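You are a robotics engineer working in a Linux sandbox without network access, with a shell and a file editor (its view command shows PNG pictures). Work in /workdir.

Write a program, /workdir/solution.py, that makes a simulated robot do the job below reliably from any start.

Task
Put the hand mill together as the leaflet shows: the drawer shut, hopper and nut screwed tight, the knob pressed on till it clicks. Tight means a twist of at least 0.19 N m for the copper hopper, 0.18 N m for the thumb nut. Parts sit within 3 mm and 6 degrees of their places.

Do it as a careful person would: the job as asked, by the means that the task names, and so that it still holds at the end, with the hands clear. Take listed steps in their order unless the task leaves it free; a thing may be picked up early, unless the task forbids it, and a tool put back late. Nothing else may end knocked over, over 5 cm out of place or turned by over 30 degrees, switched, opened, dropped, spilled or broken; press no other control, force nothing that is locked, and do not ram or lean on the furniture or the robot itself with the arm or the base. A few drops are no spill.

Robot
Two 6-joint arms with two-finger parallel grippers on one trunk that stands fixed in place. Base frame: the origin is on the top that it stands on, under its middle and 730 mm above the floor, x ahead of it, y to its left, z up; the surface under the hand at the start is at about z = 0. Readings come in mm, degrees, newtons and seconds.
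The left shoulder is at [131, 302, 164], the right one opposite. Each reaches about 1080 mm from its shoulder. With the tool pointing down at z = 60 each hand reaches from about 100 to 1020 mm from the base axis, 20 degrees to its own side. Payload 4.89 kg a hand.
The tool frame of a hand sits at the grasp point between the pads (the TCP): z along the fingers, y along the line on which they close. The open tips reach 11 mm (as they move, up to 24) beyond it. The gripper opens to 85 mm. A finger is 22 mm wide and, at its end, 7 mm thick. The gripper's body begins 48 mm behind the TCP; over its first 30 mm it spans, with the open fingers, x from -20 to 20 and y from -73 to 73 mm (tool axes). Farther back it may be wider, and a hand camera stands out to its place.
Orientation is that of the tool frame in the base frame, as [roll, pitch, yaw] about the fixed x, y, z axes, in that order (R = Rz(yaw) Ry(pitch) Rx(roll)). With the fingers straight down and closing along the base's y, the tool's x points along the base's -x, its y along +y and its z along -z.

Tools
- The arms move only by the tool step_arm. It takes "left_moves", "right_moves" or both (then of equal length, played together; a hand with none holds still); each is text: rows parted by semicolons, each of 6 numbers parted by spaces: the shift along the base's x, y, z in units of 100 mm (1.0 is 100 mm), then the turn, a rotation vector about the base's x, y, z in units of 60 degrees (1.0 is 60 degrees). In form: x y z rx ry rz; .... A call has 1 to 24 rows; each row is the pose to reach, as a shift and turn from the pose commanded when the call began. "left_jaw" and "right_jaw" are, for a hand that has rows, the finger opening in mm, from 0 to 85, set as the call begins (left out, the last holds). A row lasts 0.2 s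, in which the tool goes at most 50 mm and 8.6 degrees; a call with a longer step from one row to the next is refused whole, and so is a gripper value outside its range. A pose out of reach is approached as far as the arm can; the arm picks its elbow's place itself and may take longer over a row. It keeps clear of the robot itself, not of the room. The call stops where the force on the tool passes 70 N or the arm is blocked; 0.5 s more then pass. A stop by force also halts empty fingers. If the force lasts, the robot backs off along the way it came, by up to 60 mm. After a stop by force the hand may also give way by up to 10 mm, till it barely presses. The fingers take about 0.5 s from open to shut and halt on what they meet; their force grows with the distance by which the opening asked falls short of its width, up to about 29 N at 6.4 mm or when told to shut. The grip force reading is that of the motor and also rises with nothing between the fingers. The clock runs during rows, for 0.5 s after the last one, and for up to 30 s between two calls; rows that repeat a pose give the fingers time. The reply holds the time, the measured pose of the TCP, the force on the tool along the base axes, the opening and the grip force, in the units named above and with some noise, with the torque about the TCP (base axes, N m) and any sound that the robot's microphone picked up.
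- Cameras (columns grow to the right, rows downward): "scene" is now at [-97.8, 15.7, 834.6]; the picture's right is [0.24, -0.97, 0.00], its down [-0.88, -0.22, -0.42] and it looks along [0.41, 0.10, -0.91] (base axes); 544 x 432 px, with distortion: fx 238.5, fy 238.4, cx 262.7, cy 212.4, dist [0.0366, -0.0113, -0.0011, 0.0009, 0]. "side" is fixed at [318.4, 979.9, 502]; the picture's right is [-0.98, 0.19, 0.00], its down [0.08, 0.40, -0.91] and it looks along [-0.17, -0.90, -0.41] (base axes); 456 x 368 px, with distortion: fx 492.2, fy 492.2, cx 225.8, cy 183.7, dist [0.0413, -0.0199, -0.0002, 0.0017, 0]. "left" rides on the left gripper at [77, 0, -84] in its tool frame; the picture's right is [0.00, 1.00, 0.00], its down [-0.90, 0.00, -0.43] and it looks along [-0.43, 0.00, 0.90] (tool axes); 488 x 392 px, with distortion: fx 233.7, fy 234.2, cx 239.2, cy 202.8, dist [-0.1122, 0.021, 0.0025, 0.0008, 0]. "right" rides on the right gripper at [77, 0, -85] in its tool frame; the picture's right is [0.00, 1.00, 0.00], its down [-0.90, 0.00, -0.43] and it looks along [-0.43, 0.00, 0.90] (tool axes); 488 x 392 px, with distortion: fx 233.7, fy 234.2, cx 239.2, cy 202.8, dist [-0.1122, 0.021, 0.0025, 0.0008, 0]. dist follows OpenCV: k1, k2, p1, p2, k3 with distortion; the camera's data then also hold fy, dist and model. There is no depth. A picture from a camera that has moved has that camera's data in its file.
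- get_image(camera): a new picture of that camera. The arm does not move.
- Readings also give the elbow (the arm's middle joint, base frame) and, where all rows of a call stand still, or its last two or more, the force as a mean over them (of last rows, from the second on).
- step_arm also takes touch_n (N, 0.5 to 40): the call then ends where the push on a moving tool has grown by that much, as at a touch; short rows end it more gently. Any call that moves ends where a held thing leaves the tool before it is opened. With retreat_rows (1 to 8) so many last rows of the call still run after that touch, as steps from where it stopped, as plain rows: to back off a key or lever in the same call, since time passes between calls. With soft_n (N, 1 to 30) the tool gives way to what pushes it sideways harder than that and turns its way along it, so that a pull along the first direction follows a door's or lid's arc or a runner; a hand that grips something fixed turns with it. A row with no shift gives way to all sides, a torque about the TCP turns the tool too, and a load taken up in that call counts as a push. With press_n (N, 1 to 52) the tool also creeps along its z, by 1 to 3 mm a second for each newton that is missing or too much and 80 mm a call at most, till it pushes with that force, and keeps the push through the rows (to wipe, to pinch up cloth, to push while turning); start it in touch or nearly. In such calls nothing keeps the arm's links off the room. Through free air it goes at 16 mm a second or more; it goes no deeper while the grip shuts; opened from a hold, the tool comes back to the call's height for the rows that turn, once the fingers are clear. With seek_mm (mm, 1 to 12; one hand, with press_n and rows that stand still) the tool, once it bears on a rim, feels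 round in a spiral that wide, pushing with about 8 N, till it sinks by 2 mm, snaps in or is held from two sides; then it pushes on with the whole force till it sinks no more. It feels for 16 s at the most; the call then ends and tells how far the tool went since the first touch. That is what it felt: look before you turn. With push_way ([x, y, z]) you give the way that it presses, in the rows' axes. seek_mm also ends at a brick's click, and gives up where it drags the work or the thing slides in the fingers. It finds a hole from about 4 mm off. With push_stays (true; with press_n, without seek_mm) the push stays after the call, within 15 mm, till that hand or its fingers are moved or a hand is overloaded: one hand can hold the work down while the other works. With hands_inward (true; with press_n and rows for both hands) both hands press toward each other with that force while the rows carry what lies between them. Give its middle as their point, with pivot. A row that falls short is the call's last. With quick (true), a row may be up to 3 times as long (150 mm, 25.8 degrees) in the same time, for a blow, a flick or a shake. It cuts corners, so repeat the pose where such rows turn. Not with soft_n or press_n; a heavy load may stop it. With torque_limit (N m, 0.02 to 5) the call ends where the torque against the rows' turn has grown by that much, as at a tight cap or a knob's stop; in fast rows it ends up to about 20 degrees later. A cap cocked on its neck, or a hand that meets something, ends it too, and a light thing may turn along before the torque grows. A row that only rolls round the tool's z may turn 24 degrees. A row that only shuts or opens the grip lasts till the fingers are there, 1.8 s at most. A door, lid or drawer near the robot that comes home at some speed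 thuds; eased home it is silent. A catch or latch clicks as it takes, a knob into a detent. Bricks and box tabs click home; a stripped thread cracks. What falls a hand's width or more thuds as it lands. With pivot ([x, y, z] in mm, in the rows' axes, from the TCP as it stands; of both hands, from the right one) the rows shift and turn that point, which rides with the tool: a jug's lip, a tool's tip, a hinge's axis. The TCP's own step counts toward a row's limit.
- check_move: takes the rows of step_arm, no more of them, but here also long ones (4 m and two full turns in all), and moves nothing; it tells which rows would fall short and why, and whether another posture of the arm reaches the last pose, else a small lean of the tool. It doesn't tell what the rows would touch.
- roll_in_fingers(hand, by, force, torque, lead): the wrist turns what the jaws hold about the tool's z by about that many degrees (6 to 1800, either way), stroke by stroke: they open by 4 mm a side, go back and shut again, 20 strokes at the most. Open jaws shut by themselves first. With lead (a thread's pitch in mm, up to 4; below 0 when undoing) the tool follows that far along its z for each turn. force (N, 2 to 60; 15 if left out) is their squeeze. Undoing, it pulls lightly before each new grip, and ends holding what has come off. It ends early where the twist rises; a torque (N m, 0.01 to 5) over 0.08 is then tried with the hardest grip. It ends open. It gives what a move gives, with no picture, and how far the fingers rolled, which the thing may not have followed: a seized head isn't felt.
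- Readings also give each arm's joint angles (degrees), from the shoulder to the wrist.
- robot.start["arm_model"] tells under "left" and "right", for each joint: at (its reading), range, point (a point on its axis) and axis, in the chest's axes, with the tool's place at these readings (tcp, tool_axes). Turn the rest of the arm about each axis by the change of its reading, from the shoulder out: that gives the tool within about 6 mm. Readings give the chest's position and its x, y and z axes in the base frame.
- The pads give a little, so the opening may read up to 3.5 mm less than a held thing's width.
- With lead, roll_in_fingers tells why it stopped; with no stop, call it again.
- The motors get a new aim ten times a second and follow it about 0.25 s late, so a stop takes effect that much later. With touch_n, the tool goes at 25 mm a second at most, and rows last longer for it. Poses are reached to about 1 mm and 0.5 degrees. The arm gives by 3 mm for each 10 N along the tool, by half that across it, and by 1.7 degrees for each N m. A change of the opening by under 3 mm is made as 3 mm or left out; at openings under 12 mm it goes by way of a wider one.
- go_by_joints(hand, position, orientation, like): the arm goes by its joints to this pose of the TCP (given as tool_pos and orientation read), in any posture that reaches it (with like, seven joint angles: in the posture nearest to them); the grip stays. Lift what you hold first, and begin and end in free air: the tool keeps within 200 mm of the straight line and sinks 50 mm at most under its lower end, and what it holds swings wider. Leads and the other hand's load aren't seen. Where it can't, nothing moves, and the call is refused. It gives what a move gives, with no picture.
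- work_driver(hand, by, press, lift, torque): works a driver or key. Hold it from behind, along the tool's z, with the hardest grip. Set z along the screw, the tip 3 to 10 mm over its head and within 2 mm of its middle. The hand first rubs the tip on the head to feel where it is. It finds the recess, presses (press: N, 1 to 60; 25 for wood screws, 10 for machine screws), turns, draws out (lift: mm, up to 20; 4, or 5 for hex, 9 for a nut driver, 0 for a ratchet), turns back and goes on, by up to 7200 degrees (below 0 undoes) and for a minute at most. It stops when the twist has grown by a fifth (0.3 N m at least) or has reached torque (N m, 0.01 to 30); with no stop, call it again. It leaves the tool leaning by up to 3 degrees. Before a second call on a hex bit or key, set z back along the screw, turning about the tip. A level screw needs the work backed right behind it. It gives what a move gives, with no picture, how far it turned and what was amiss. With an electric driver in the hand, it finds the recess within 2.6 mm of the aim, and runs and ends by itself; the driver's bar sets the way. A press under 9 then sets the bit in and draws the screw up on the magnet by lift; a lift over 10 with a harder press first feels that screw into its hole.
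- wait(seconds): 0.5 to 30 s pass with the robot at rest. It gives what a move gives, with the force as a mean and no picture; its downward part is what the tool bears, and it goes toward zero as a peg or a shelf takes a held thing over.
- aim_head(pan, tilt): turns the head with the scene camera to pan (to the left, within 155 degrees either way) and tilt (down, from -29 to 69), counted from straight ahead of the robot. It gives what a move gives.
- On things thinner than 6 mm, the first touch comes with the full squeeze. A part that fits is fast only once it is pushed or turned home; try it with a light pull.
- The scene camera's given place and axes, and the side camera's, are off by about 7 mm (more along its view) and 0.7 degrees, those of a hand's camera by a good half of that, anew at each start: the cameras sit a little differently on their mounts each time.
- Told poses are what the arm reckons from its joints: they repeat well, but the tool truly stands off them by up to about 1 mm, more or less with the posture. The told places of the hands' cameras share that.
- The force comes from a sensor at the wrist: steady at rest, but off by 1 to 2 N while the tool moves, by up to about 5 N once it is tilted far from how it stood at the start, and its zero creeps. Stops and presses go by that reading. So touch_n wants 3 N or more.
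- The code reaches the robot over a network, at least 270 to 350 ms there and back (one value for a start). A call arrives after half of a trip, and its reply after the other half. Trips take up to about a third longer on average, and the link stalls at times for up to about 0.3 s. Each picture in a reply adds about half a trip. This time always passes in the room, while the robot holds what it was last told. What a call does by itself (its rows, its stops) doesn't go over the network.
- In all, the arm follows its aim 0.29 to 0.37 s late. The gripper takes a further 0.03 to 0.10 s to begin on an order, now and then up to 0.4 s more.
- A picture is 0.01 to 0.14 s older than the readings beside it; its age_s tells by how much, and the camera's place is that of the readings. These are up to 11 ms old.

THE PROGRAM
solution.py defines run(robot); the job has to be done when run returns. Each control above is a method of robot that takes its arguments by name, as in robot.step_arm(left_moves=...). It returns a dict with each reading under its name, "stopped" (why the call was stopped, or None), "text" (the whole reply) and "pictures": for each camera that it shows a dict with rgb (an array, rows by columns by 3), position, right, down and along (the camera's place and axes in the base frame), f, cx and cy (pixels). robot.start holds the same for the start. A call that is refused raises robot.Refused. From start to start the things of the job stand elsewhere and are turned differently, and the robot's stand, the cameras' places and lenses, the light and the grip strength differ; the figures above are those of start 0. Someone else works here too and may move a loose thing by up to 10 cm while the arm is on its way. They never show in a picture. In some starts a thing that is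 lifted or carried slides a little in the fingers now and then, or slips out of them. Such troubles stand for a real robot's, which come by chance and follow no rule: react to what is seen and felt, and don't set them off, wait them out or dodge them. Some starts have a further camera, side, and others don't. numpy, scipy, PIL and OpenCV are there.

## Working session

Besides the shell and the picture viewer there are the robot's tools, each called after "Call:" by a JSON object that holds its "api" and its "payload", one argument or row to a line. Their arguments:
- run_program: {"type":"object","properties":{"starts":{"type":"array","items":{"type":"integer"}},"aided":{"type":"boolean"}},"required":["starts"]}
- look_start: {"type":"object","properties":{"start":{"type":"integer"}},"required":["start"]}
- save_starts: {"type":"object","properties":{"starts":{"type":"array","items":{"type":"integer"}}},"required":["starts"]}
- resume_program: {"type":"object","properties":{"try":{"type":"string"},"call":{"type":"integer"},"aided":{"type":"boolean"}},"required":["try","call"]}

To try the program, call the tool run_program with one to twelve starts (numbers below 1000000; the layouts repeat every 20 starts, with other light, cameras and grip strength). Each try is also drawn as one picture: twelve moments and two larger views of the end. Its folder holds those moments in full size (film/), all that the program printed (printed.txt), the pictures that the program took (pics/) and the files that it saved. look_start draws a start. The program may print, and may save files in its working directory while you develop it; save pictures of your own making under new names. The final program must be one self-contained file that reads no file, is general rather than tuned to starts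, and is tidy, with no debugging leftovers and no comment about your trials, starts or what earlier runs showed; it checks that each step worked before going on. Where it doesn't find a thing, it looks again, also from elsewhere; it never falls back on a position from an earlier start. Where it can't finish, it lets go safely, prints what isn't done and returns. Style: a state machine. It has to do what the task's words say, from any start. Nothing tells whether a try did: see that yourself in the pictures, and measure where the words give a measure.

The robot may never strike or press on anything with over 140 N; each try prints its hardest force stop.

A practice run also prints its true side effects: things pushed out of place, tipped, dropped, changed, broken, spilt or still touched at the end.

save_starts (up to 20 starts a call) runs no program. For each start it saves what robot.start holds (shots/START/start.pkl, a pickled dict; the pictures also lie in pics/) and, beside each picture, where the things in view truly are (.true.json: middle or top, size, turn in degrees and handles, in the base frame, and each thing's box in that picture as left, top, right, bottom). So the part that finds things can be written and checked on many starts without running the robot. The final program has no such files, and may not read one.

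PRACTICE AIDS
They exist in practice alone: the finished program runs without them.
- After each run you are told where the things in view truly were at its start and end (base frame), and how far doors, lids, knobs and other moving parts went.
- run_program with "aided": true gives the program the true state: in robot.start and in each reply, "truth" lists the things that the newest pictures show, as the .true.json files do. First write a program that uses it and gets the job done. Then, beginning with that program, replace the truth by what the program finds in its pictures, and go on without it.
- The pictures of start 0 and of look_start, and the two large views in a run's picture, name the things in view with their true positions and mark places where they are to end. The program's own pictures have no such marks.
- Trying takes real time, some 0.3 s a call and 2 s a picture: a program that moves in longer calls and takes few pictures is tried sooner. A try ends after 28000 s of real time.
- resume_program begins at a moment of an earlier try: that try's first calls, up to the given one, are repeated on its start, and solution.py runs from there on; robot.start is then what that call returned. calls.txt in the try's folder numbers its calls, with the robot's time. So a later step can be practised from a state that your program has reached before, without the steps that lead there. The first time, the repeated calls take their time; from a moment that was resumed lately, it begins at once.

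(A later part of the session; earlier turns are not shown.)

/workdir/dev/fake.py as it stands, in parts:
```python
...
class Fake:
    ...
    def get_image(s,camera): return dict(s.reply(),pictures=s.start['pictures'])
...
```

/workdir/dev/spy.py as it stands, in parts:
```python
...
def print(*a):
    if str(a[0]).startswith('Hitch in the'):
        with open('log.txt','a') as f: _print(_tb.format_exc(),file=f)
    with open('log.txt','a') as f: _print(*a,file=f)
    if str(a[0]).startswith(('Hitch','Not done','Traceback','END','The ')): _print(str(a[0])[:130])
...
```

Call:
{"api": "run_program", "payload": {
  "starts": [100,101,102,103,104,106,107,108,113,114,116,118]
}}

```text
start 100: the program ran to its end; ended at 1506 s after 596 calls; force stops 0; side effects: none; picture: runs/055_start100/film.png
truly, at the start (base frame, mm): hand mill stand middle [297.0, 102.0, 50.0], turned -91.0 degrees; spice drawer middle [250.0, 253.0, 30.0], turned -91.0 degrees; cone spindle middle [197.0, 369.0, 67.0], turned -167.0 degrees; grinding ring middle [258.0, 422.0, 21.0], turned 0.0 degrees; hopper lid middle [309.0, -52.0, 21.0], turned 80.0 degrees; setting collar middle [426.0, -210.0, 13.0], turned -171.0 degrees; mill crank middle [447.0, 159.0, 11.0], turned -90.0 degrees; mill brush middle [234.0, -165.0, 51.0], turned -91.0 degrees; copper hopper middle [400.0, 292.0, 42.0], turned 33.0 degrees; thumb nut middle [278.0, -161.0, 21.0], turned 9.0 degrees; crank knob middle [139.0, -170.0, 14.0], turned -102.0 degrees; lunch jar leaflet middle [577.0, 320.0, 133.0], turned -90.0 degrees; hand mill leaflet middle [577.0, -120.0, 133.0], turned -90.0 degrees; blue board middle [297.0, 102.0, 6.0], turned -91.0 degrees
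truly, at the end (base frame, mm): hand mill stand middle [296.0, 103.0, 50.0], turned -91.0 degrees; spice drawer middle [293.0, 103.0, 42.0], turned -91.0 degrees; cone spindle middle [311.0, 103.0, 129.0], turned 85.0 degrees; grinding ring middle [311.0, 103.0, 92.0], turned 38.0 degrees; hopper lid middle [311.0, 103.0, 143.0], turned 87.0 degrees; setting collar middle [311.0, 104.0, 158.0], turned -11.0 degrees; mill crank middle [311.0, 65.0, 174.0], turned -90.0 degrees; mill brush middle [280.0, 37.0, 63.0], turned 134.0 degrees; copper hopper middle [311.0, 103.0, 110.0], turned 16.0 degrees; thumb nut middle [311.0, 103.0, 181.0], turned -108.0 degrees; crank knob middle [311.0, 25.0, 188.0], turned -80.0 degrees; lunch jar leaflet middle [577.0, 320.0, 133.0], turned -90.0 degrees; hand mill leaflet middle [577.0, -120.0, 133.0], turned -90.0 degrees
Done: find everything
Done: put the drawer in
Done: shut the drawer
Done: put the spindle in
Done: put the ring in
Done: put the hopper in
Done: screw the hopper tight
Done: put the lid in
Done: put the collar in
Done: put the crank in
Hitch: the fingers did not close on the nut
Done: put the nut in
Done: screw the nut tight on the held crank
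Done: turn the crank to its place
Hitch: the right arm finds no way
Done: put the knob in
Done: press the knob on till it clicks
Done: put the brush in
Done: look the mill over

start 101: the program ran to its end; ended at 1320 s after 517 calls; force stops 0; side effects: none; picture: runs/055_start101/film.png
truly, at the start (base frame, mm): hand mill stand middle [350.0, -50.0, 50.0], turned -90.0 degrees; spice drawer middle [302.0, 100.0, 30.0], turned -90.0 degrees; cone spindle middle [357.0, 346.0, 10.0], turned 172.0 degrees; grinding ring middle [424.0, 240.0, 24.0], turned 11.0 degrees; hopper lid middle [477.0, -227.0, 21.0], turned 20.0 degrees; setting collar middle [341.0, -365.0, 14.0], turned -48.0 degrees; mill crank middle [350.0, -192.0, 23.0], turned -54.0 degrees; mill brush middle [290.0, -318.0, 51.0], turned -90.0 degrees; copper hopper middle [430.0, 100.0, 42.0], turned -90.0 degrees; thumb nut middle [448.0, -348.0, 21.0], turned -36.0 degrees; crank knob middle [199.0, -282.0, 13.0], turned 127.0 degrees; hand mill leaflet middle [627.0, -270.0, 133.0], turned -90.0 degrees; lunch jar leaflet middle [627.0, 170.0, 133.0], turned -90.0 degrees; blue board middle [350.0, -50.0, 6.0], turned -90.0 degrees
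truly, at the end (base frame, mm): hand mill stand middle [350.0, -50.0, 50.0], turned -90.0 degrees; spice drawer middle [347.0, -49.0, 42.0], turned -90.0 degrees; cone spindle middle [365.0, -49.0, 129.0], turned 177.0 degrees; grinding ring middle [365.0, -50.0, 92.0], turned -9.0 degrees; hopper lid middle [365.0, -50.0, 143.0], turned 49.0 degrees; setting collar middle [365.0, -49.0, 158.0], turned -22.0 degrees; mill crank middle [366.0, -87.0, 174.0], turned -88.0 degrees; mill brush middle [335.0, -116.0, 63.0], turned 174.0 degrees; copper hopper middle [365.0, -50.0, 110.0], turned -103.0 degrees; thumb nut middle [365.0, -49.0, 181.0], turned 175.0 degrees; crank knob middle [367.0, -127.0, 189.0], turned -131.0 degrees; hand mill leaflet middle [627.0, -270.0, 133.0], turned -90.0 degrees; lunch jar leaflet middle [627.0, 170.0, 133.0], turned -90.0 degrees
Done: find everything
Done: put the drawer in
Done: shut the drawer
Done: put the spindle in
Done: put the ring in
Done: put the hopper in
Done: screw the hopper tight
Done: put the lid in
Done: put the collar in
Done: put the crank in
Done: put the nut in
Done: screw the nut tight on the held crank
Done: turn the crank to its place
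Done: put the knob in
Done: press the knob on till it clicks
Done: put the brush in
Done: look the mill over

start 102: the program ran to its end; ended at 1388 s after 537 calls; force stops 0; side effects: none; picture: runs/055_start102/film.png
truly, at the start (base frame, mm): hand mill stand middle [350.0, -50.0, 50.0], turned -90.0 degrees; spice drawer middle [297.0, 126.0, 30.0], turned 125.0 degrees; cone spindle middle [396.0, 338.0, 10.0], turned 1.0 degrees; grinding ring middle [443.0, 185.0, 24.0], turned -115.0 degrees; hopper lid middle [488.0, -209.0, 18.0], turned -83.0 degrees; setting collar middle [226.0, -74.0, 17.0], turned -146.0 degrees; mill crank middle [306.0, -215.0, 23.0], turned -96.0 degrees; mill brush middle [290.0, -318.0, 51.0], turned -90.0 degrees; copper hopper middle [426.0, 86.0, 42.0], turned 19.0 degrees; thumb nut middle [390.0, -335.0, 21.0], turned -112.0 degrees; crank knob middle [498.0, -338.0, 13.0], turned -87.0 degrees; hand mill leaflet middle [627.0, -270.0, 133.0], turned -90.0 degrees; lunch jar leaflet middle [627.0, 170.0, 133.0], turned -90.0 degrees
truly, at the end (base frame, mm): hand mill stand middle [350.0, -50.0, 50.0], turned -90.0 degrees; spice drawer middle [347.0, -51.0, 42.0], turned -90.0 degrees; cone spindle middle [365.0, -49.0, 129.0], turned 174.0 degrees; grinding ring middle [365.0, -51.0, 92.0], turned -138.0 degrees; hopper lid middle [365.0, -50.0, 143.0], turned -54.0 degrees; setting collar middle [365.0, -49.0, 158.0], turned -47.0 degrees; mill crank middle [364.0, -87.0, 174.0], turned -91.0 degrees; mill brush middle [335.0, -116.0, 63.0], turned 180.0 degrees; copper hopper middle [365.0, -50.0, 110.0], turned 5.0 degrees; thumb nut middle [365.0, -49.0, 181.0], turned 102.0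 degrees; crank knob middle [364.0, -127.0, 189.0], turned 168.0 degrees; hand mill leaflet middle [627.0, -270.0, 133.0], turned -90.0 degrees; lunch jar leaflet middle [627.0, 170.0, 133.0], turned -90.0 degrees
Done: find everything
Done: put the drawer in
Done: shut the drawer
Done: put the spindle in
Done: put the ring in
Done: put the hopper in
Done: screw the hopper tight
Done: put the lid in
Done: put the collar in
Done: put the crank in
Done: put the nut in
Done: screw the nut tight on the held crank
Hitch: the crank is not to be seen in the mill
Done: turn the crank to its place
Done: put the knob in
Done: press the knob on till it clicks
Done: put the brush in
Done: look the mill over

start 103: the program ran to its end; ended at 1141 s after 488 calls; force stops 0; side effects: none; picture: runs/055_start103/film.png
truly, at the start (base frame, mm): hand mill stand middle [300.0, 100.0, 50.0], turned -90.0 degrees; spice drawer middle [252.0, 250.0, 30.0], turned -90.0 degrees; cone spindle middle [212.0, 405.0, 67.0], turned -31.0 degrees; grinding ring middle [370.0, 394.0, 24.0], turned 69.0 degrees; hopper lid middle [417.0, -46.0, 21.0], turned 152.0 degrees; setting collar middle [163.0, -27.0, 13.0], turned 21.0 degrees; mill crank middle [295.0, -73.0, 23.0], turned -90.0 degrees; mill brush middle [240.0, -168.0, 51.0], turned -90.0 degrees; copper hopper middle [380.0, 250.0, 42.0], turned -90.0 degrees; thumb nut middle [384.0, -129.0, 21.0], turned -158.0 degrees; crank knob middle [280.0, -222.0, 16.0], turned 131.0 degrees; hand mill leaflet middle [575.0, -127.0, 133.0], turned -92.0 degrees; lunch jar leaflet middle [577.0, 320.0, 133.0], turned -90.0 degrees; blue board middle [300.0, 100.0, 6.0], turned -90.0 degrees
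truly, at the end (base frame, mm): hand mill stand middle [299.0, 101.0, 50.0], turned -90.0 degrees; spice drawer middle [296.0, 101.0, 42.0], turned -90.0 degrees; cone spindle middle [314.0, 101.0, 129.0], turned 85.0 degrees; grinding ring middle [315.0, 100.0, 92.0], turned 25.0 degrees; hopper lid middle [315.0, 101.0, 143.0], turned 166.0 degrees; setting collar middle [314.0, 101.0, 158.0], turned 55.0 degrees; mill crank middle [315.0, 63.0, 174.0], turned -90.0 degrees; mill brush middle [285.0, 35.0, 63.0], turned 141.0 degrees; copper hopper middle [314.0, 101.0, 110.0], turned -107.0 degrees; thumb nut middle [314.0, 101.0, 181.0], turned 30.0 degrees; crank knob middle [315.0, 23.0, 188.0], turned 129.0 degrees; lunch jar leaflet middle [577.0, 320.0, 133.0], turned -90.0 degrees; hand mill leaflet middle [575.0, -127.0, 133.0], turned -92.0 degrees
Done: find everything
Done: put the drawer in
Done: shut the drawer
Done: put the spindle in
Done: put the ring in
Done: put the hopper in
Done: screw the hopper tight
Done: put the lid in
Done: put the collar in
Done: put the crank in
Done: put the nut in
Done: screw the nut tight on the held crank
Done: turn the crank to its place
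Done: put the knob in
Done: press the knob on till it clicks
Done: put the brush in
Done: look the mill over

start 104: the program ran to its end; ended at 1184 s after 481 calls; force stops 0; side effects: none; picture: runs/055_start104/film.png
truly, at the start (base frame, mm): hand mill stand middle [343.0, 7.0, 50.0], turned -90.0 degrees; spice drawer middle [296.0, 157.0, 30.0], turned -90.0 degrees; cone spindle middle [258.0, 284.0, 67.0], turned -47.0 degrees; grinding ring middle [392.0, 304.0, 24.0], turned 117.0 degrees; hopper lid middle [441.0, -131.0, 21.0], turned -108.0 degrees; setting collar middle [428.0, -287.0, 17.0], turned 75.0 degrees; mill crank middle [467.0, 92.0, 23.0], turned 82.0 degrees; mill brush middle [281.0, -261.0, 51.0], turned -90.0 degrees; copper hopper middle [488.0, 195.0, 39.0], turned -177.0 degrees; thumb nut middle [220.0, -47.0, 21.0], turned 117.0 degrees; crank knob middle [190.0, -224.0, 13.0], turned -89.0 degrees; lunch jar leaflet middle [627.0, 220.0, 133.0], turned -90.0 degrees; hand mill leaflet middle [604.0, -225.0, 133.0], turned -92.0 degrees; blue board middle [343.0, 7.0, 6.0], turned -90.0 degrees
truly, at the end (base frame, mm): hand mill stand middle [343.0, 7.0, 50.0], turned -90.0 degrees; spice drawer middle [340.0, 7.0, 42.0], turned -90.0 degrees; cone spindle middle [357.0, 7.0, 129.0], turned 175.0 degrees; grinding ring middle [358.0, 7.0, 92.0], turned 75.0 degrees; hopper lid middle [357.0, 7.0, 143.0], turned -75.0 degrees; setting collar middle [357.0, 7.0, 158.0], turned 27.0 degrees; mill crank middle [358.0, -31.0, 174.0], turned -90.0 degrees; mill brush middle [327.0, -59.0, 63.0], turned 164.0 degrees; copper hopper middle [358.0, 7.0, 110.0], turned -14.0 degrees; thumb nut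 middle [357.0, 7.0, 181.0], turned -58.0 degrees; crank knob middle [358.0, -71.0, 189.0], turned -11.0 degrees; hand mill leaflet middle [604.0, -225.0, 133.0], turned -92.0 degrees; lunch jar leaflet middle [627.0, 220.0, 133.0], turned -90.0 degrees
Done: find everything
Done: put the drawer in
Done: shut the drawer
Done: put the spindle in
Done: put the ring in
Done: put the hopper in
Done: screw the hopper tight
Done: put the lid in
Done: put the collar in
Done: put the crank in
Done: put the nut in
Done: screw the nut tight on the held crank
Done: turn the crank to its place
Done: put the knob in
Done: press the knob on till it clicks
Done: put the brush in
Done: look the mill over

start 106: the program ran to its end; ended at 4069 s after 543 calls; force stops 0; side effects: none; picture: runs/055_start106/film.png
truly, at the start (base frame, mm): hand mill stand middle [350.0, 50.0, 50.0], turned -90.0 degrees; spice drawer middle [302.0, 200.0, 30.0], turned -90.0 degrees; cone spindle middle [435.0, 353.0, 67.0], turned 124.0 degrees; grinding ring middle [297.0, 303.0, 24.0], turned -161.0 degrees; hopper lid middle [458.0, -123.0, 21.0], turned -114.0 degrees; setting collar middle [366.0, -252.0, 17.0], turned -35.0 degrees; mill crank middle [345.0, -123.0, 23.0], turned -90.0 degrees; mill brush middle [290.0, -218.0, 51.0], turned -90.0 degrees; copper hopper middle [423.0, 266.0, 42.0], turned -130.0 degrees; thumb nut middle [518.0, -222.0, 9.0], turned -129.0 degrees; crank knob middle [206.0, -58.0, 16.0], turned 91.0 degrees; lunch jar leaflet middle [627.0, 270.0, 133.0], turned -90.0 degrees; hand mill leaflet middle [627.0, -170.0, 133.0], turned -90.0 degrees; blue board middle [350.0, 50.0, 6.0], turned -90.0 degrees
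truly, at the end (base frame, mm): hand mill stand middle [353.0, 46.0, 50.0], turned -89.0 degrees; spice drawer middle [350.0, 45.0, 42.0], turned -89.0 degrees; cone spindle middle [368.0, 46.0, 129.0], turned 85.0 degrees; grinding ring middle [368.0, 47.0, 92.0], turned -176.0 degrees; hopper lid middle [458.0, -123.0, 21.0], turned -114.0 degrees; setting collar middle [366.0, -252.0, 17.0], turned -35.0 degrees; mill crank middle [345.0, -123.0, 23.0], turned -90.0 degrees; mill brush middle [290.0, -218.0, 51.0], turned -90.0 degrees; copper hopper middle [368.0, 46.0, 110.0], turned 116.0 degrees; thumb nut middle [518.0, -222.0, 9.0], turned -129.0 degrees; crank knob middle [206.0, -58.0, 16.0], turned 91.0 degrees; lunch jar leaflet middle [627.0, 270.0, 133.0], turned -90.0 degrees; hand mill leaflet middle [627.0, -170.0, 133.0], turned -90.0 degrees
Done: find everything
Hitch: the drawer slipped out of the fingers
Done: put the drawer in
Done: shut the drawer
Done: put the spindle in
Done: put the ring in
Hitch: the hopper slipped out of the fingers
Done: put the hopper in
Not done: screw the hopper tight
Not done: put the lid in
Not done: put the collar in
Not done: put the crank in
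Not done: put the nut in
Not done: screw the nut tight on the held crank
Not done: turn the crank to its place
Not done: put the knob in
Not done: press the knob on till it clicks
Not done: put the brush in
Not done: look the mill over

start 107: the program ran to its end; ended at 1234 s after 506 calls; force stops 0; side effects: none; picture: runs/055_start107/film.png
truly, at the start (base frame, mm): hand mill stand middle [250.0, 53.0, 50.0], turned -91.0 degrees; spice drawer middle [219.0, 221.0, 30.0], turned 86.0 degrees; cone spindle middle [170.0, 350.0, 67.0], turned 54.0 degrees; grinding ring middle [271.0, 309.0, 24.0], turned -8.0 degrees; hopper lid middle [315.0, -104.0, 21.0], turned -167.0 degrees; setting collar middle [111.0, -128.0, 14.0], turned 62.0 degrees; mill crank middle [241.0, -120.0, 23.0], turned -91.0 degrees; mill brush middle [185.0, -213.0, 51.0], turned -91.0 degrees; copper hopper middle [337.0, 234.0, 42.0], turned -97.0 degrees; thumb nut middle [115.0, -242.0, 21.0], turned 139.0 degrees; crank knob middle [131.0, 62.0, 28.0], turned 24.0 degrees; lunch jar leaflet middle [527.0, 270.0, 133.0], turned -90.0 degrees; hand mill leaflet middle [514.0, -189.0, 133.0], turned -86.0 degrees
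truly, at the end (base frame, mm): hand mill stand middle [249.0, 54.0, 50.0], turned -91.0 degrees; spice drawer middle [246.0, 54.0, 42.0], turned -91.0 degrees; cone spindle middle [265.0, 54.0, 129.0], turned -97.0 degrees; grinding ring middle [264.0, 53.0, 92.0], turned -28.0 degrees; hopper lid middle [264.0, 54.0, 143.0], turned -139.0 degrees; setting collar middle [265.0, 54.0, 158.0], turned -27.0 degrees; mill crank middle [264.0, 16.0, 174.0], turned -91.0 degrees; mill brush middle [233.0, -13.0, 63.0], turned 140.0 degrees; copper hopper middle [264.0, 53.0, 110.0], turned -123.0 degrees; thumb nut middle [265.0, 54.0, 181.0], turned -107.0 degrees; crank knob middle [263.0, -24.0, 189.0], turned 123.0 degrees; lunch jar leaflet middle [527.0, 270.0, 133.0], turned -90.0 degrees; hand mill leaflet middle [514.0, -189.0, 133.0], turned -86.0 degrees
Done: find everything
Done: put the drawer in
Done: shut the drawer
Done: put the spindle in
Done: put the ring in
Done: put the hopper in
Done: screw the hopper tight
Done: put the lid in
Done: put the collar in
Done: put the crank in
Done: put the nut in
Done: screw the nut tight on the held crank
Done: turn the crank to its place
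Done: put the knob in
Done: press the knob on till it clicks
Done: put the brush in
Done: look the mill over

start 108: the program ran to its end; ended at 4092 s after 1574 calls; force stops 0; side effects: none; picture: runs/055_start108/film.png
truly, at the start (base frame, mm): hand mill stand middle [281.0, 8.0, 50.0], turned -15.0 degrees; spice drawer middle [253.0, 161.0, 30.0], turned -92.0 degrees; cone spindle middle [282.0, 245.0, 67.0], turned -83.0 degrees; grinding ring middle [264.0, 310.0, 24.0], turned 62.0 degrees; hopper lid middle [278.0, -145.0, 21.0], turned 14.0 degrees; setting collar middle [157.0, -151.0, 15.0], turned 122.0 degrees; mill crank middle [418.0, 2.0, 23.0], turned -100.0 degrees; mill brush middle [228.0, -257.0, 51.0], turned -92.0 degrees; copper hopper middle [360.0, 172.0, 42.0], turned -72.0 degrees; thumb nut middle [212.0, -123.0, 21.0], turned -92.0 degrees; crank knob middle [188.0, -248.0, 28.0], turned -81.0 degrees; lunch jar leaflet middle [577.0, 220.0, 133.0], turned -90.0 degrees; hand mill leaflet middle [556.0, -276.0, 133.0], turned -88.0 degrees
truly, at the end (base frame, mm): hand mill stand middle [280.0, 16.0, 50.0], turned -16.0 degrees; spice drawer middle [280.0, 13.0, 42.0], turned -16.0 degrees; cone spindle middle [284.0, 31.0, 129.0], turned 159.0 degrees; grinding ring middle [284.0, 31.0, 92.0], turned 46.0 degrees; hopper lid middle [284.0, 31.0, 143.0], turned 32.0 degrees; setting collar middle [283.0, 31.0, 158.0], turned -86.0 degrees; mill crank middle [320.0, 21.0, 174.0], turned -16.0 degrees; mill brush middle [340.0, -16.0, 63.0], turned -130.0 degrees; copper hopper middle [284.0, 31.0, 110.0], turned -98.0 degrees; thumb nut middle [284.0, 31.0, 181.0], turned 136.0 degrees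; crank knob middle [359.0, 10.0, 188.0], turned 91.0 degrees; hand mill leaflet middle [556.0, -276.0, 133.0], turned -88.0 degrees; lunch jar leaflet middle [577.0, 220.0, 133.0], turned -90.0 degrees
Done: find everything
Hitch: the left hand met something: stopped in row 4 (left hand): the force on the tool changed by as much as was asked; the commanded pose now lies on the row's line, as far along as the tool got
Done: put the drawer in
Done: shut the drawer
Done: put the spindle in
Done: put the ring in
Done: put the hopper in
Done: screw the hopper tight
Done: put the lid in
Hitch: the collar slipped out of the fingers
Done: put the collar in
Done: put the crank in
Done: put the nut in
Hitch: not to be seen: nut
Hitch: not to be seen: nut
Hitch: the nut is not to be seen in the mill
Hitch: not to be seen: nut
Hitch: not to be seen: nut
Hitch: not to be seen: nut
Hitch: not to be seen: nut
Done: screw the nut tight on the held crank
Done: turn the crank to its place
Done: put the knob in
Done: press the knob on till it clicks
Done: put the brush in
The drawer does not sit as it should.
Done: look the mill over
Done: put the drawer in
Done: shut the drawer

start 113: the program ran to its end; ended at 1416 s after 571 calls; force stops 0; side effects: none; picture: runs/055_start113/film.png
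truly, at the start (base frame, mm): hand mill stand middle [300.0, -50.0, 50.0], turned -90.0 degrees; spice drawer middle [252.0, 100.0, 30.0], turned -90.0 degrees; cone spindle middle [418.0, 337.0, 10.0], turned 11.0 degrees; grinding ring middle [323.0, 230.0, 24.0], turned 140.0 degrees; hopper lid middle [376.0, -225.0, 21.0], turned -65.0 degrees; setting collar middle [299.0, -309.0, 17.0], turned 59.0 degrees; mill crank middle [416.0, -106.0, 23.0], turned -96.0 degrees; mill brush middle [240.0, -318.0, 51.0], turned -90.0 degrees; copper hopper middle [400.0, 113.0, 42.0], turned -5.0 degrees; thumb nut middle [156.0, -372.0, 9.0], turned -140.0 degrees; crank knob middle [422.0, -352.0, 28.0], turned -154.0 degrees; lunch jar leaflet middle [577.0, 170.0, 133.0], turned -90.0 degrees; hand mill leaflet middle [581.0, -311.0, 133.0], turned -91.0 degrees; blue board middle [300.0, -50.0, 6.0], turned -90.0 degrees
truly, at the end (base frame, mm): hand mill stand middle [300.0, -50.0, 50.0], turned -90.0 degrees; spice drawer middle [297.0, -50.0, 42.0], turned -90.0 degrees; cone spindle middle [315.0, -49.0, 129.0], turned 177.0 degrees; grinding ring middle [315.0, -49.0, 92.0], turned 103.0 degrees; hopper lid middle [315.0, -49.0, 143.0], turned -30.0 degrees; setting collar middle [315.0, -49.0, 158.0], turned -48.0 degrees; mill crank middle [316.0, -87.0, 174.0], turned -88.0 degrees; mill brush middle [285.0, -116.0, 63.0], turned -116.0 degrees; copper hopper middle [315.0, -50.0, 110.0], turned -28.0 degrees; thumb nut middle [315.0, -49.0, 181.0], turned -24.0 degrees; crank knob middle [317.0, -127.0, 189.0], turned -52.0 degrees; hand mill leaflet middle [581.0, -311.0, 133.0], turned -91.0 degrees; lunch jar leaflet middle [577.0, 170.0, 133.0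], turned -90.0 degrees
Done: find everything
Done: put the drawer in
Done: shut the drawer
Done: put the spindle in
Done: put the ring in
Done: put the hopper in
Done: screw the hopper tight
Done: put the lid in
Hitch: the collar slipped out of the fingers
Done: put the collar in
Done: put the crank in
Done: put the nut in
Done: screw the nut tight on the held crank
Hitch: the crank is not to be seen in the mill
Hitch: the crank is not to be seen in the mill
Done: turn the crank to its place
Done: put the knob in
Done: press the knob on till it clicks
Done: put the brush in
Done: look the mill over

start 114: the program ran to its end; ended at 1988 s after 719 calls; force stops 0; side effects: none; picture: runs/055_start114/film.png
truly, at the start (base frame, mm): hand mill stand middle [250.0, -50.0, 50.0], turned -90.0 degrees; spice drawer middle [200.0, 123.0, 30.0], turned 126.0 degrees; cone spindle middle [44.0, -67.0, 10.0], turned 88.0 degrees; grinding ring middle [326.0, 186.0, 24.0], turned -45.0 degrees; hopper lid middle [262.0, -264.0, 21.0], turned -4.0 degrees; setting collar middle [268.0, -365.0, 14.0], turned -167.0 degrees; mill crank middle [397.0, -197.0, 11.0], turned -88.0 degrees; mill brush middle [190.0, -318.0, 51.0], turned -90.0 degrees; copper hopper middle [316.0, 103.0, 42.0], turned -180.0 degrees; thumb nut middle [111.0, -180.0, 15.0], turned 29.0 degrees; crank knob middle [379.0, -310.0, 28.0], turned 37.0 degrees; hand mill leaflet middle [522.0, -296.0, 133.0], turned -92.0 degrees; lunch jar leaflet middle [527.0, 170.0, 133.0], turned -90.0 degrees; blue board middle [250.0, -50.0, 6.0], turned -90.0 degrees
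truly, at the end (base frame, mm): hand mill stand middle [251.0, -51.0, 50.0], turned -90.0 degrees; spice drawer middle [248.0, -52.0, 42.0], turned -90.0 degrees; cone spindle middle [266.0, -50.0, 129.0], turned -3.0 degrees; grinding ring middle [266.0, -51.0, 92.0], turned -103.0 degrees; hopper lid middle [266.0, -51.0, 143.0], turned 39.0 degrees; setting collar middle [266.0, -50.0, 158.0], turned 15.0 degrees; mill crank middle [268.0, -88.0, 174.0], turned -88.0 degrees; mill brush middle [236.0, -117.0, 63.0], turned 102.0 degrees; copper hopper middle [266.0, -51.0, 110.0], turned 171.0 degrees; thumb nut middle [266.0, -50.0, 181.0], turned 76.0 degrees; crank knob middle [269.0, -128.0, 189.0], turned 139.0 degrees; hand mill leaflet middle [522.0, -296.0, 133.0], turned -92.0 degrees; lunch jar leaflet middle [527.0, 170.0, 133.0], turned -90.0 degrees
Done: find everything
Done: put the drawer in
Done: shut the drawer
Hitch: the spindle slipped out of the fingers
Hitch: no hand can take the spindle
Hitch: the spindle slipped out of the fingers
Done: put the spindle in
Done: put the ring in
Done: put the hopper in
Done: screw the hopper tight
Done: put the lid in
Done: put the collar in
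Done: put the crank in
Done: put the nut in
Done: screw the nut tight on the held crank
Done: turn the crank to its place
Done: put the knob in
Done: press the knob on till it clicks
Done: put the brush in
Done: look the mill over

start 116: the program ran to its end; ended at 1356 s after 544 calls; force stops 0; side effects: none; picture: runs/055_start116/film.png
truly, at the start (base frame, mm): hand mill stand middle [314.0, 83.0, 50.0], turned -96.0 degrees; spice drawer middle [354.0, 278.0, 30.0], turned 179.0 degrees; cone spindle middle [152.0, 316.0, 10.0], turned 87.0 degrees; grinding ring middle [264.0, 403.0, 24.0], turned 121.0 degrees; hopper lid middle [436.0, -79.0, 21.0], turned 84.0 degrees; setting collar middle [336.0, -192.0, 17.0], turned -4.0 degrees; mill crank middle [338.0, -83.0, 23.0], turned -92.0 degrees; mill brush middle [279.0, -175.0, 51.0], turned -92.0 degrees; copper hopper middle [450.0, 223.0, 42.0], turned -157.0 degrees; thumb nut middle [246.0, -52.0, 21.0], turned 123.0 degrees; crank knob middle [187.0, -124.0, 13.0], turned -87.0 degrees; hand mill leaflet middle [620.0, -136.0, 133.0], turned -90.0 degrees; lunch jar leaflet middle [627.0, 320.0, 133.0], turned -90.0 degrees; blue board middle [351.0, 90.0, 6.0], turned -92.0 degrees
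truly, at the end (base frame, mm): hand mill stand middle [319.0, 84.0, 50.0], turned -98.0 degrees; spice drawer middle [316.0, 84.0, 42.0], turned -98.0 degrees; cone spindle middle [334.0, 83.0, 129.0], turned 167.0 degrees; grinding ring middle [334.0, 82.0, 92.0], turned 70.0 degrees; hopper lid middle [334.0, 82.0, 143.0], turned 100.0 degrees; setting collar middle [334.0, 83.0, 158.0], turned 151.0 degrees; mill crank middle [329.0, 45.0, 174.0], turned -98.0 degrees; mill brush middle [295.0, 20.0, 63.0], turned 130.0 degrees; copper hopper middle [334.0, 82.0, 110.0], turned -174.0 degrees; thumb nut middle [334.0, 83.0, 181.0], turned -64.0 degrees; crank knob middle [323.0, 6.0, 189.0], turned -2.0 degrees; lunch jar leaflet middle [627.0, 320.0, 133.0], turned -90.0 degrees; hand mill leaflet middle [620.0, -136.0, 133.0], turned -90.0 degrees
Done: find everything
Done: put the drawer in
Done: shut the drawer
Done: put the spindle in
Done: put the ring in
Done: put the hopper in
Done: screw the hopper tight
Done: put the lid in
Done: put the collar in
Done: put the crank in
Done: put the nut in
Done: screw the nut tight on the held crank
Done: turn the crank to its place
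Done: put the knob in
Done: press the knob on till it clicks
Done: put the brush in
Done: look the mill over

start 118: the program ran to its end; ended at 1631 s after 637 calls; force stops 0; side effects: none; picture: runs/055_start118/film.png
truly, at the start (base frame, mm): hand mill stand middle [300.0, -100.0, 50.0], turned -90.0 degrees; spice drawer middle [252.0, 50.0, 30.0], turned -90.0 degrees; cone spindle middle [399.0, 208.0, 67.0], turned -70.0 degrees; grinding ring middle [272.0, 174.0, 24.0], turned -80.0 degrees; hopper lid middle [437.0, -303.0, 19.0], turned -79.0 degrees; setting collar middle [438.0, -374.0, 13.0], turned 30.0 degrees; mill crank middle [295.0, -273.0, 23.0], turned -90.0 degrees; mill brush middle [240.0, -368.0, 51.0], turned -90.0 degrees; copper hopper middle [389.0, 107.0, 42.0], turned 177.0 degrees; thumb nut middle [159.0, -338.0, 15.0], turned -101.0 degrees; crank knob middle [187.0, -260.0, 28.0], turned 65.0 degrees; lunch jar leaflet middle [577.0, 120.0, 133.0], turned -90.0 degrees; hand mill leaflet middle [578.0, -336.0, 133.0], turned -90.0 degrees; blue board middle [300.0, -100.0, 6.0], turned -90.0 degrees
truly, at the end (base frame, mm): hand mill stand middle [300.0, -100.0, 50.0], turned -90.0 degrees; spice drawer middle [297.0, -99.0, 42.0], turned -90.0 degrees; cone spindle middle [315.0, -99.0, 129.0], turned 86.0 degrees; grinding ring middle [314.0, -100.0, 92.0], turned -92.0 degrees; hopper lid middle [314.0, -99.0, 143.0], turned -46.0 degrees; setting collar middle [315.0, -99.0, 158.0], turned -114.0 degrees; mill crank middle [315.0, -137.0, 174.0], turned -89.0 degrees; mill brush middle [285.0, -166.0, 63.0], turned -121.0 degrees; copper hopper middle [315.0, -100.0, 110.0], turned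 -166.0 degrees; thumb nut middle [315.0, -99.0, 181.0], turned 72.0 degrees; crank knob middle [316.0, -177.0, 188.0], turned 108.0 degrees; hand mill leaflet middle [578.0, -336.0, 133.0], turned -90.0 degrees; lunch jar leaflet middle [577.0, 120.0, 133.0], turned -90.0 degrees
Done: find everything
Done: put the drawer in
Done: shut the drawer
Done: put the spindle in
Done: put the ring in
Done: put the hopper in
Done: screw the hopper tight
Done: put the lid in
Done: put the collar in
Done: put the crank in
Hitch: no hand can take the nut
Done: put the nut in
Done: screw the nut tight on the held crank
Done: turn the crank to its place
Done: put the knob in
Done: press the knob on till it clicks
Done: put the brush in
Done: look the mill over
```

```bash
cd /workdir; cp /tmp/sol_v1.py dev/sol_v1.py.txt; ls runs/055_start106 | head; head -5 runs/055_start106/calls.txt | cut -c1-250; grep -n "roll_in" runs/055_start106/calls.txt | cut -c1-330 | head -40
```

```text
calls.txt
film
film.png
pics
printed.txt
solution.py
1 2.5 s step_arm
2 5.0 s step_arm
3 5.4 s get_image
4 5.9 s get_image
5 10.2 s step_arm
240:240 595.0 s roll_in_fingers
241:241 636.2 s roll_in_fingers
242:242 685.2 s roll_in_fingers
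253:253 742.4 s roll_in_fingers
254:254 784.0 s roll_in_fingers
255:255 832.9 s roll_in_fingers
266:266 891.3 s roll_in_fingers
267:267 932.2 s roll_in_fingers
268:268 980.4 s roll_in_fingers
278:278 1036.5 s roll_in_fingers
279:279 1078.0 s roll_in_fingers
280:280 1127.1 s roll_in_fingers
291:291 1183.8 s roll_in_fingers
292:292 1224.7 s roll_in_fingers
293:293 1273.5 s roll_in_fingers
304:304 1329.7 s roll_in_fingers
305:305 1370.4 s roll_in_fingers
306:306 1419.7 s roll_in_fingers
317:317 1476.8 s roll_in_fingers
318:318 1517.7 s roll_in_fingers
319:319 1566.5 s roll_in_fingers
328:328 1620.8 s roll_in_fingers
329:329 1661.8 s roll_in_fingers
330:330 1711.3 s roll_in_fingers
341:341 1768.8 s roll_in_fingers
342:342 1810.2 s roll_in_fingers
343:343 1859.1 s roll_in_fingers
354:354 1916.6 s roll_in_fingers
355:355 1957.8 s roll_in_fingers
356:356 2006.5 s roll_in_fingers
367:367 2063.2 s roll_in_fingers
368:368 2104.6 s roll_in_fingers
369:369 2153.2 s roll_in_fingers
380:380 2209.7 s roll_in_fingers
381:381 2251.0 s roll_in_fingers
382:382 2299.5 s roll_in_fingers
393:393 2356.1 s roll_in_fingers
394:394 2397.3 s roll_in_fingers
395:395 2446.1 s roll_in_fingers
406:406 2503.0 s roll_in_fingers
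```

View /workdir/runs/055_start106/film.png

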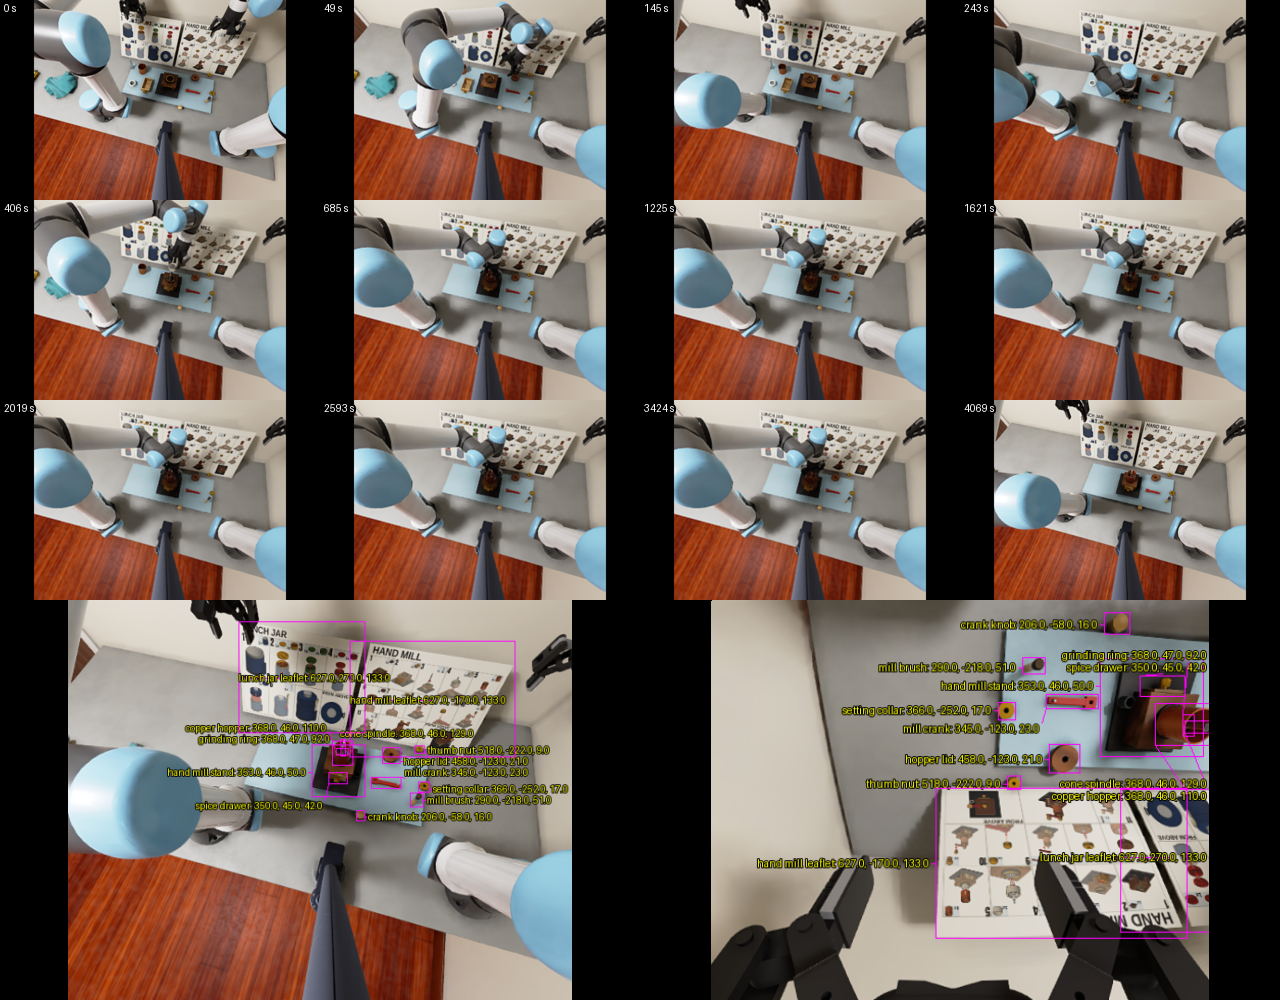

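```bash
cd /workdir; sed -n 225,256p runs/055_start106/calls.txt | tr '\n' ';'; echo; grep -h "roll_in_fingers" runs/050_start5[47]/log.txt runs/050_start6[01]/log.txt runs/047_*/log.txt | cut -c1-420 | head -24
cat > solution.py <<'E'
def run(robot):
    def show(tag, r):
        print(tag, '|', ' / '.join(l for l in r['text'].splitlines() if not l.startswith(('right_', 'chest', 'head', 'left_joint', 'left_elbow'))))
        for t in r.get('truth') or []:
            if 'hopper' in t['name'] and 'lid' not in t['name'] or 'stand' in t['name']: print('    ', {k: t[k] for k in t if k in ('name', 'centre', 'yaw')})
    show('start', robot.start)
    for k in range(3):
        show('roll %d' % k, robot.roll_in_fingers(hand='left', by=600, lead=2, torque=0.26))
        show('pic', robot.get_image(camera='left'))
    for force in (15, 30, 60):
        show('roll force %d' % force, robot.roll_in_fingers(hand='left', by=90, lead=2, torque=0.26, force=force))
        show('pic', robot.get_image(camera='left'))
E
```

```text
225 530.1 s step_arm;226 531.2 s step_arm;227 532.5 s step_arm;228 533.7 s step_arm;229 536.5 s step_arm;230 538.1 s step_arm;231 540.4 s step_arm;232 540.7 s get_image;233 543.6 s step_arm;234 544.0 s get_image;235 545.9 s step_arm;236 550.2 s step_arm;237 551.4 s step_arm;238 552.6 s step_arm;239 553.8 s step_arm;240 595.0 s roll_in_fingers;241 636.2 s roll_in_fingers;242 685.2 s roll_in_fingers;243 686.6 s step_arm;244 689.2 s step_arm;245 689.5 s get_image;246 691.2 s step_arm;247 691.5 s get_image;248 693.3 s step_arm;249 697.6 s step_arm;250 698.8 s step_arm;251 700.0 s step_arm;252 701.2 s step_arm;253 742.4 s roll_in_fingers;254 784.0 s roll_in_fingers;255 832.9 s roll_in_fingers;256 834.2 s step_arm;
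      #234 roll_in_fingers right {'by': 600, 'lead': 2, 'torque': 0.26} at [265.0, -49.9, 142.2] F [0.2, -0.3, 1.2]: None | fingers rolled: 600.0 / strokes: 5
      #235 roll_in_fingers right {'by': 600, 'lead': 2, 'torque': 0.26} at [264.9, -49.6, 140.6] F [-0.2, -0.2, 1.2]: the twist at the wrist rose to the torque asked for | fingers rolled: 473.0 / strokes: 6 / stopped: the twist at the wrist rose to the torque asked for
      #446 roll_in_fingers right {'by': 1000, 'lead': 1, 'torque': 0.25} at [265.3, -50.4, 200.8] F [0.0, -0.2, 0.6]: None | fingers rolled: 1000.0 / strokes: 7
      #447 roll_in_fingers right {'by': 1000, 'lead': 1, 'torque': 0.25} at [265.6, -49.6, 198.6] F [0.1, -0.2, 0.8]: None | fingers rolled: 950.0 / strokes: 6
      #448 roll_in_fingers right {'by': 1000, 'lead': 1, 'torque': 0.25} at [265.5, -47.7, 197.2] F [0.0, -0.4, 1.0]: the twist at the wrist rose to the torque asked for | fingers rolled: 236.0 / strokes: 4 / stopped: the twist at the wrist rose to the torque asked for
      #232 roll_in_fingers right {'by': 600, 'lead': 2, 'torque': 0.26} at [390.5, -15.4, 143.7] F [0.2, -0.7, -0.2]: None | fingers rolled: 600.0 / strokes: 5
      #233 roll_in_fingers right {'by': 600, 'lead': 2, 'torque': 0.26} at [390.8, -15.0, 141.1] F [0.5, -0.2, -0.1]: the twist at the wrist rose to the torque asked for | fingers rolled: 469.0 / strokes: 6 / stopped: the twist at the wrist rose to the torque asked for
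      #392 roll_in_fingers right {'by': 1000, 'lead': 1, 'torque': 0.25} at [390.0, -15.7, 203.2] F [-0.1, -0.6, -0.1]: None | fingers rolled: 1000.0 / strokes: 7
      #393 roll_in_fingers right {'by': 1000, 'lead': 1, 'torque': 0.25} at [390.8, -15.4, 202.6] F [0.3, -0.3, 0.0]: None | fingers rolled: 950.0 / strokes: 6
      #394 roll_in_fingers right {'by': 1000, 'lead': 1, 'torque': 0.25} at [391.9, -15.2, 201.8] F [0.6, -0.8, -0.4]: the twist at the wrist rose to the torque asked for | fingers rolled: 230.0 / strokes: 4 / stopped: the twist at the wrist rose to the torque asked for
      #228 roll_in_fingers left {'by': 600, 'lead': 2, 'torque': 0.26} at [311.7, 102.0, 144.1] F [0.0, -0.3, 0.4]: None | fingers rolled: 600.0 / strokes: 5
      #229 roll_in_fingers left {'by': 600, 'lead': 2, 'torque': 0.26} at [311.5, 102.6, 142.3] F [-0.1, 0.1, 0.4]: the twist at the wrist rose to the torque asked for | fingers rolled: 469.0 / strokes: 6 / stopped: the twist at the wrist rose to the torque asked for
      #444 roll_in_fingers right {'by': 1000, 'lead': 1, 'torque': 0.25} at [312.2, 102.2, 200.2] F [-1.0, 1.0, 1.0]: None | fingers rolled: 1000.0 / strokes: 7
      #445 roll_in_fingers right {'by': 1000, 'lead': 1, 'torque': 0.25} at [312.1, 103.8, 197.0] F [-1.0, 1.2, 1.2]: None | fingers rolled: 950.0 / strokes: 6
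      #446 roll_in_fingers right {'by': 1000, 'lead': 1, 'torque': 0.25} at [311.7, 105.1, 197.3] F [-1.0, 1.7, 0.3]: the twist at the wrist rose to the torque asked for | fingers rolled: 230.0 / strokes: 4 / stopped: the twist at the wrist rose to the torque asked for
      #231 roll_in_fingers right {'by': 600, 'lead': 2, 'torque': 0.26} at [365.1, -49.3, 143.4] F [0.2, -0.6, -0.6]: None | fingers rolled: 600.0 / strokes: 5
      #232 roll_in_fingers right {'by': 600, 'lead': 2, 'torque': 0.26} at [365.1, -49.0, 141.2] F [-0.1, -1.1, -0.3]: the twist at the wrist rose to the torque asked for | fingers rolled: 471.0 / strokes: 6 / stopped: the twist at the wrist rose to the torque asked for
      #406 roll_in_fingers right {'by': 1000, 'lead': 1, 'torque': 0.25} at [364.9, -48.8, 199.7] F [-0.1, -0.7, -0.9]: None | fingers rolled: 1000.0 / strokes: 7
      #407 roll_in_fingers right {'by': 1000, 'lead': 1, 'torque': 0.25} at [365.6, -48.8, 197.0] F [-0.1, -0.6, -1.1]: None | fingers rolled: 950.0 / strokes: 6
      #408 roll_in_fingers right {'by': 1000, 'lead': 1, 'torque': 0.25} at [365.0, -48.6, 196.1] F [-0.3, -0.7, -0.9]: the twist at the wrist rose to the torque asked for | fingers rolled: 253.0 / strokes: 4 / stopped: the twist at the wrist rose to the torque asked for
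      #187 roll_in_fingers right {'by': 600, 'lead': 2, 'torque': 0.26} at [315.4, -50.4, 142.8] F [-0.4, -1.1, 0.8]: None | fingers rolled: 600.0 / strokes: 5
      #188 roll_in_fingers right {'by': 600, 'lead': 2, 'torque': 0.26} at [314.9, -50.2, 141.4] F [0.2, -0.7, 0.5]: the twist at the wrist rose to the torque asked for | fingers rolled: 461.0 / strokes: 6 / stopped: the twist at the wrist rose to the torque asked for
      #368 roll_in_fingers right {'by': 1000, 'lead': 1, 'torque': 0.25} at [315.4, -49.5, 202.3] F [0.3, -1.5, 1.8]: None | stops so far: 2 / fingers rolled: 1000.0 / strokes: 7
      #369 roll_in_fingers right {'by': 1000, 'lead': 1, 'torque': 0.25} at [313.9, -48.9, 198.6] F [0.5, -1.8, 2.0]: None | stops so far: 2 / fingers rolled: 960.0 / strokes: 6
```

Call:
{"api": "resume_program", "payload": {
  "try": "055_start106",
  "call": 239,
  "aided": true
}}

```text
start 106: the program ran to its end; ended at 728 s after 12 calls; force stops 0; side effects: none; picture: runs/056_start106/film.png
truly, at the start (base frame, mm): hand mill stand middle [350.0, 50.0, 50.0], turned -90.0 degrees; spice drawer middle [302.0, 200.0, 30.0], turned -90.0 degrees; cone spindle middle [435.0, 353.0, 67.0], turned 124.0 degrees; grinding ring middle [297.0, 303.0, 24.0], turned -161.0 degrees; hopper lid middle [458.0, -123.0, 21.0], turned -114.0 degrees; setting collar middle [366.0, -252.0, 17.0], turned -35.0 degrees; mill crank middle [345.0, -123.0, 23.0], turned -90.0 degrees; mill brush middle [290.0, -218.0, 51.0], turned -90.0 degrees; copper hopper middle [423.0, 266.0, 42.0], turned -130.0 degrees; thumb nut middle [518.0, -222.0, 9.0], turned -129.0 degrees; crank knob middle [206.0, -58.0, 16.0], turned 91.0 degrees; lunch jar leaflet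 middle [627.0, 270.0, 133.0], turned -90.0 degrees; hand mill leaflet middle [627.0, -170.0, 133.0], turned -90.0 degrees; blue board middle [350.0, 50.0, 6.0], turned -90.0 degrees
truly, at the end (base frame, mm): hand mill stand middle [353.0, 47.0, 50.0], turned -88.0 degrees; spice drawer middle [350.0, 46.0, 42.0], turned -88.0 degrees; cone spindle middle [368.0, 47.0, 129.0], turned 86.0 degrees; grinding ring middle [368.0, 47.0, 92.0], turned -175.0 degrees; hopper lid middle [458.0, -123.0, 21.0], turned -114.0 degrees; setting collar middle [366.0, -252.0, 17.0], turned -35.0 degrees; mill crank middle [345.0, -123.0, 23.0], turned -90.0 degrees; mill brush middle [290.0, -218.0, 51.0], turned -90.0 degrees; copper hopper middle [368.0, 48.0, 110.0], turned -154.0 degrees; thumb nut middle [518.0, -222.0, 9.0], turned -129.0 degrees; crank knob middle [206.0, -58.0, 16.0], turned 91.0 degrees; blue board middle [350.0, 50.0, 6.0], turned -90.0 degrees; hand mill leaflet middle [627.0, -170.0, 133.0], turned -90.0 degrees; lunch jar leaflet middle [627.0, 270.0, 133.0], turned -90.0 degrees
 -4.0}
roll 2 | time_s: 685.8 / left_tool_pos: [368.0, 47.4, 135.8] / left_orientation: [-179.8, -0.4, 149.3] / left_force: [0.2, -0.7, 0.1] / left_mean force: [0.23, -0.84, 0.01] / left_wrist_torque: [0.09, 0.04, -0.02] / left_finger_gap: 71.6 / left_grip_force: 0.1 / fingers rolled: 600.0 / strokes: 5
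     {'name': 'hand mill stand', 'centre': [353.0, 47.0, 50.0], 'yaw': -88.0}
     {'name': 'copper hopper', 'centre': [368.0, 47.0, 110.0], 'yaw': 116.0}
pic | taken
     {'name': 'hand mill stand', 'centre': [353.0, 47.0, 50.0], 'yaw': -88.0}
     {'name': 'copper hopper', 'centre': [368.0, 47.0, 110.0], 'yaw': 116.0}
roll force 15 | time_s: 695.0 / left_tool_pos: [367.8, 47.2, 135.6] / left_orientation: [-179.5, 0.0, 59.3] / left_force: [0.2, -0.3, 0.2] / left_mean force: [0.29, -0.25, 0.15] / left_wrist_torque: [0.05, 0.03, -0.02] / left_finger_gap: 71.6 / left_grip_force: 0.2 / fingers rolled: 90.0 / strokes: 2
     {'name': 'hand mill stand', 'centre': [353.0, 47.0, 50.0], 'yaw': -88.0}
     {'name': 'copper hopper', 'centre': [368.0, 47.0, 110.0], 'yaw': 26.0}
pic | taken
     {'name': 'hand mill stand', 'centre': [353.0, 47.0, 50.0], 'yaw': -88.0}
     {'name': 'copper hopper', 'centre': [368.0, 47.0, 110.0], 'yaw': 26.0}
roll force 30 | time_s: 710.9 / left_tool_pos: [367.9, 47.2, 135.6] / left_orientation: [-179.6, 0.4, 29.3] / left_force: [0.0, -0.9, -0.5] / left_mean force: [0.05, -0.96, -0.58] / left_wrist_torque: [0.12, 0.01, -0.03] / left_finger_gap: 71.3 / left_grip_force: 0.1 / fingers rolled: 90.0 / strokes: 2
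     {'name': 'hand mill stand', 'centre': [353.0, 47.0, 50.0], 'yaw': -88.0}
     {'name': 'copper hopper', 'centre': [368.0, 47.0, 110.0], 'yaw': -64.0}
pic | taken
     {'name': 'hand mill stand', 'centre': [353.0, 47.0, 50.0], 'yaw': -88.0}
     {'name': 'copper hopper', 'centre': [368.0, 47.0, 110.0], 'yaw': -64.0}
roll force 60 | time_s: 727.3 / left_tool_pos: [367.8, 48.0, 135.3] / left_orientation: [-179.5, 0.7, -0.8] / left_force: [0.1, -0.7, 0.1] / left_mean force: [0.02, -0.6, -0.07] / left_wrist_torque: [0.1, 0.02, -0.03] / left_finger_gap: 72.3 / left_grip_force: 0.1 / fingers rolled: 90.0 / strokes: 2
     {'name': 'hand mill stand', 'centre': [353.0, 47.0, 50.0], 'yaw': -88.0}
     {'name': 'copper hopper', 'centre': [368.0, 48.0, 110.0], 'yaw': -154.0}
pic | taken
     {'name': 'hand mill stand', 'centre': [353.0, 47.0, 50.0], 'yaw': -88.0}
     {'name': 'copper hopper', 'centre': [368.0, 48.0, 110.0], 'yaw': -154.0}
```

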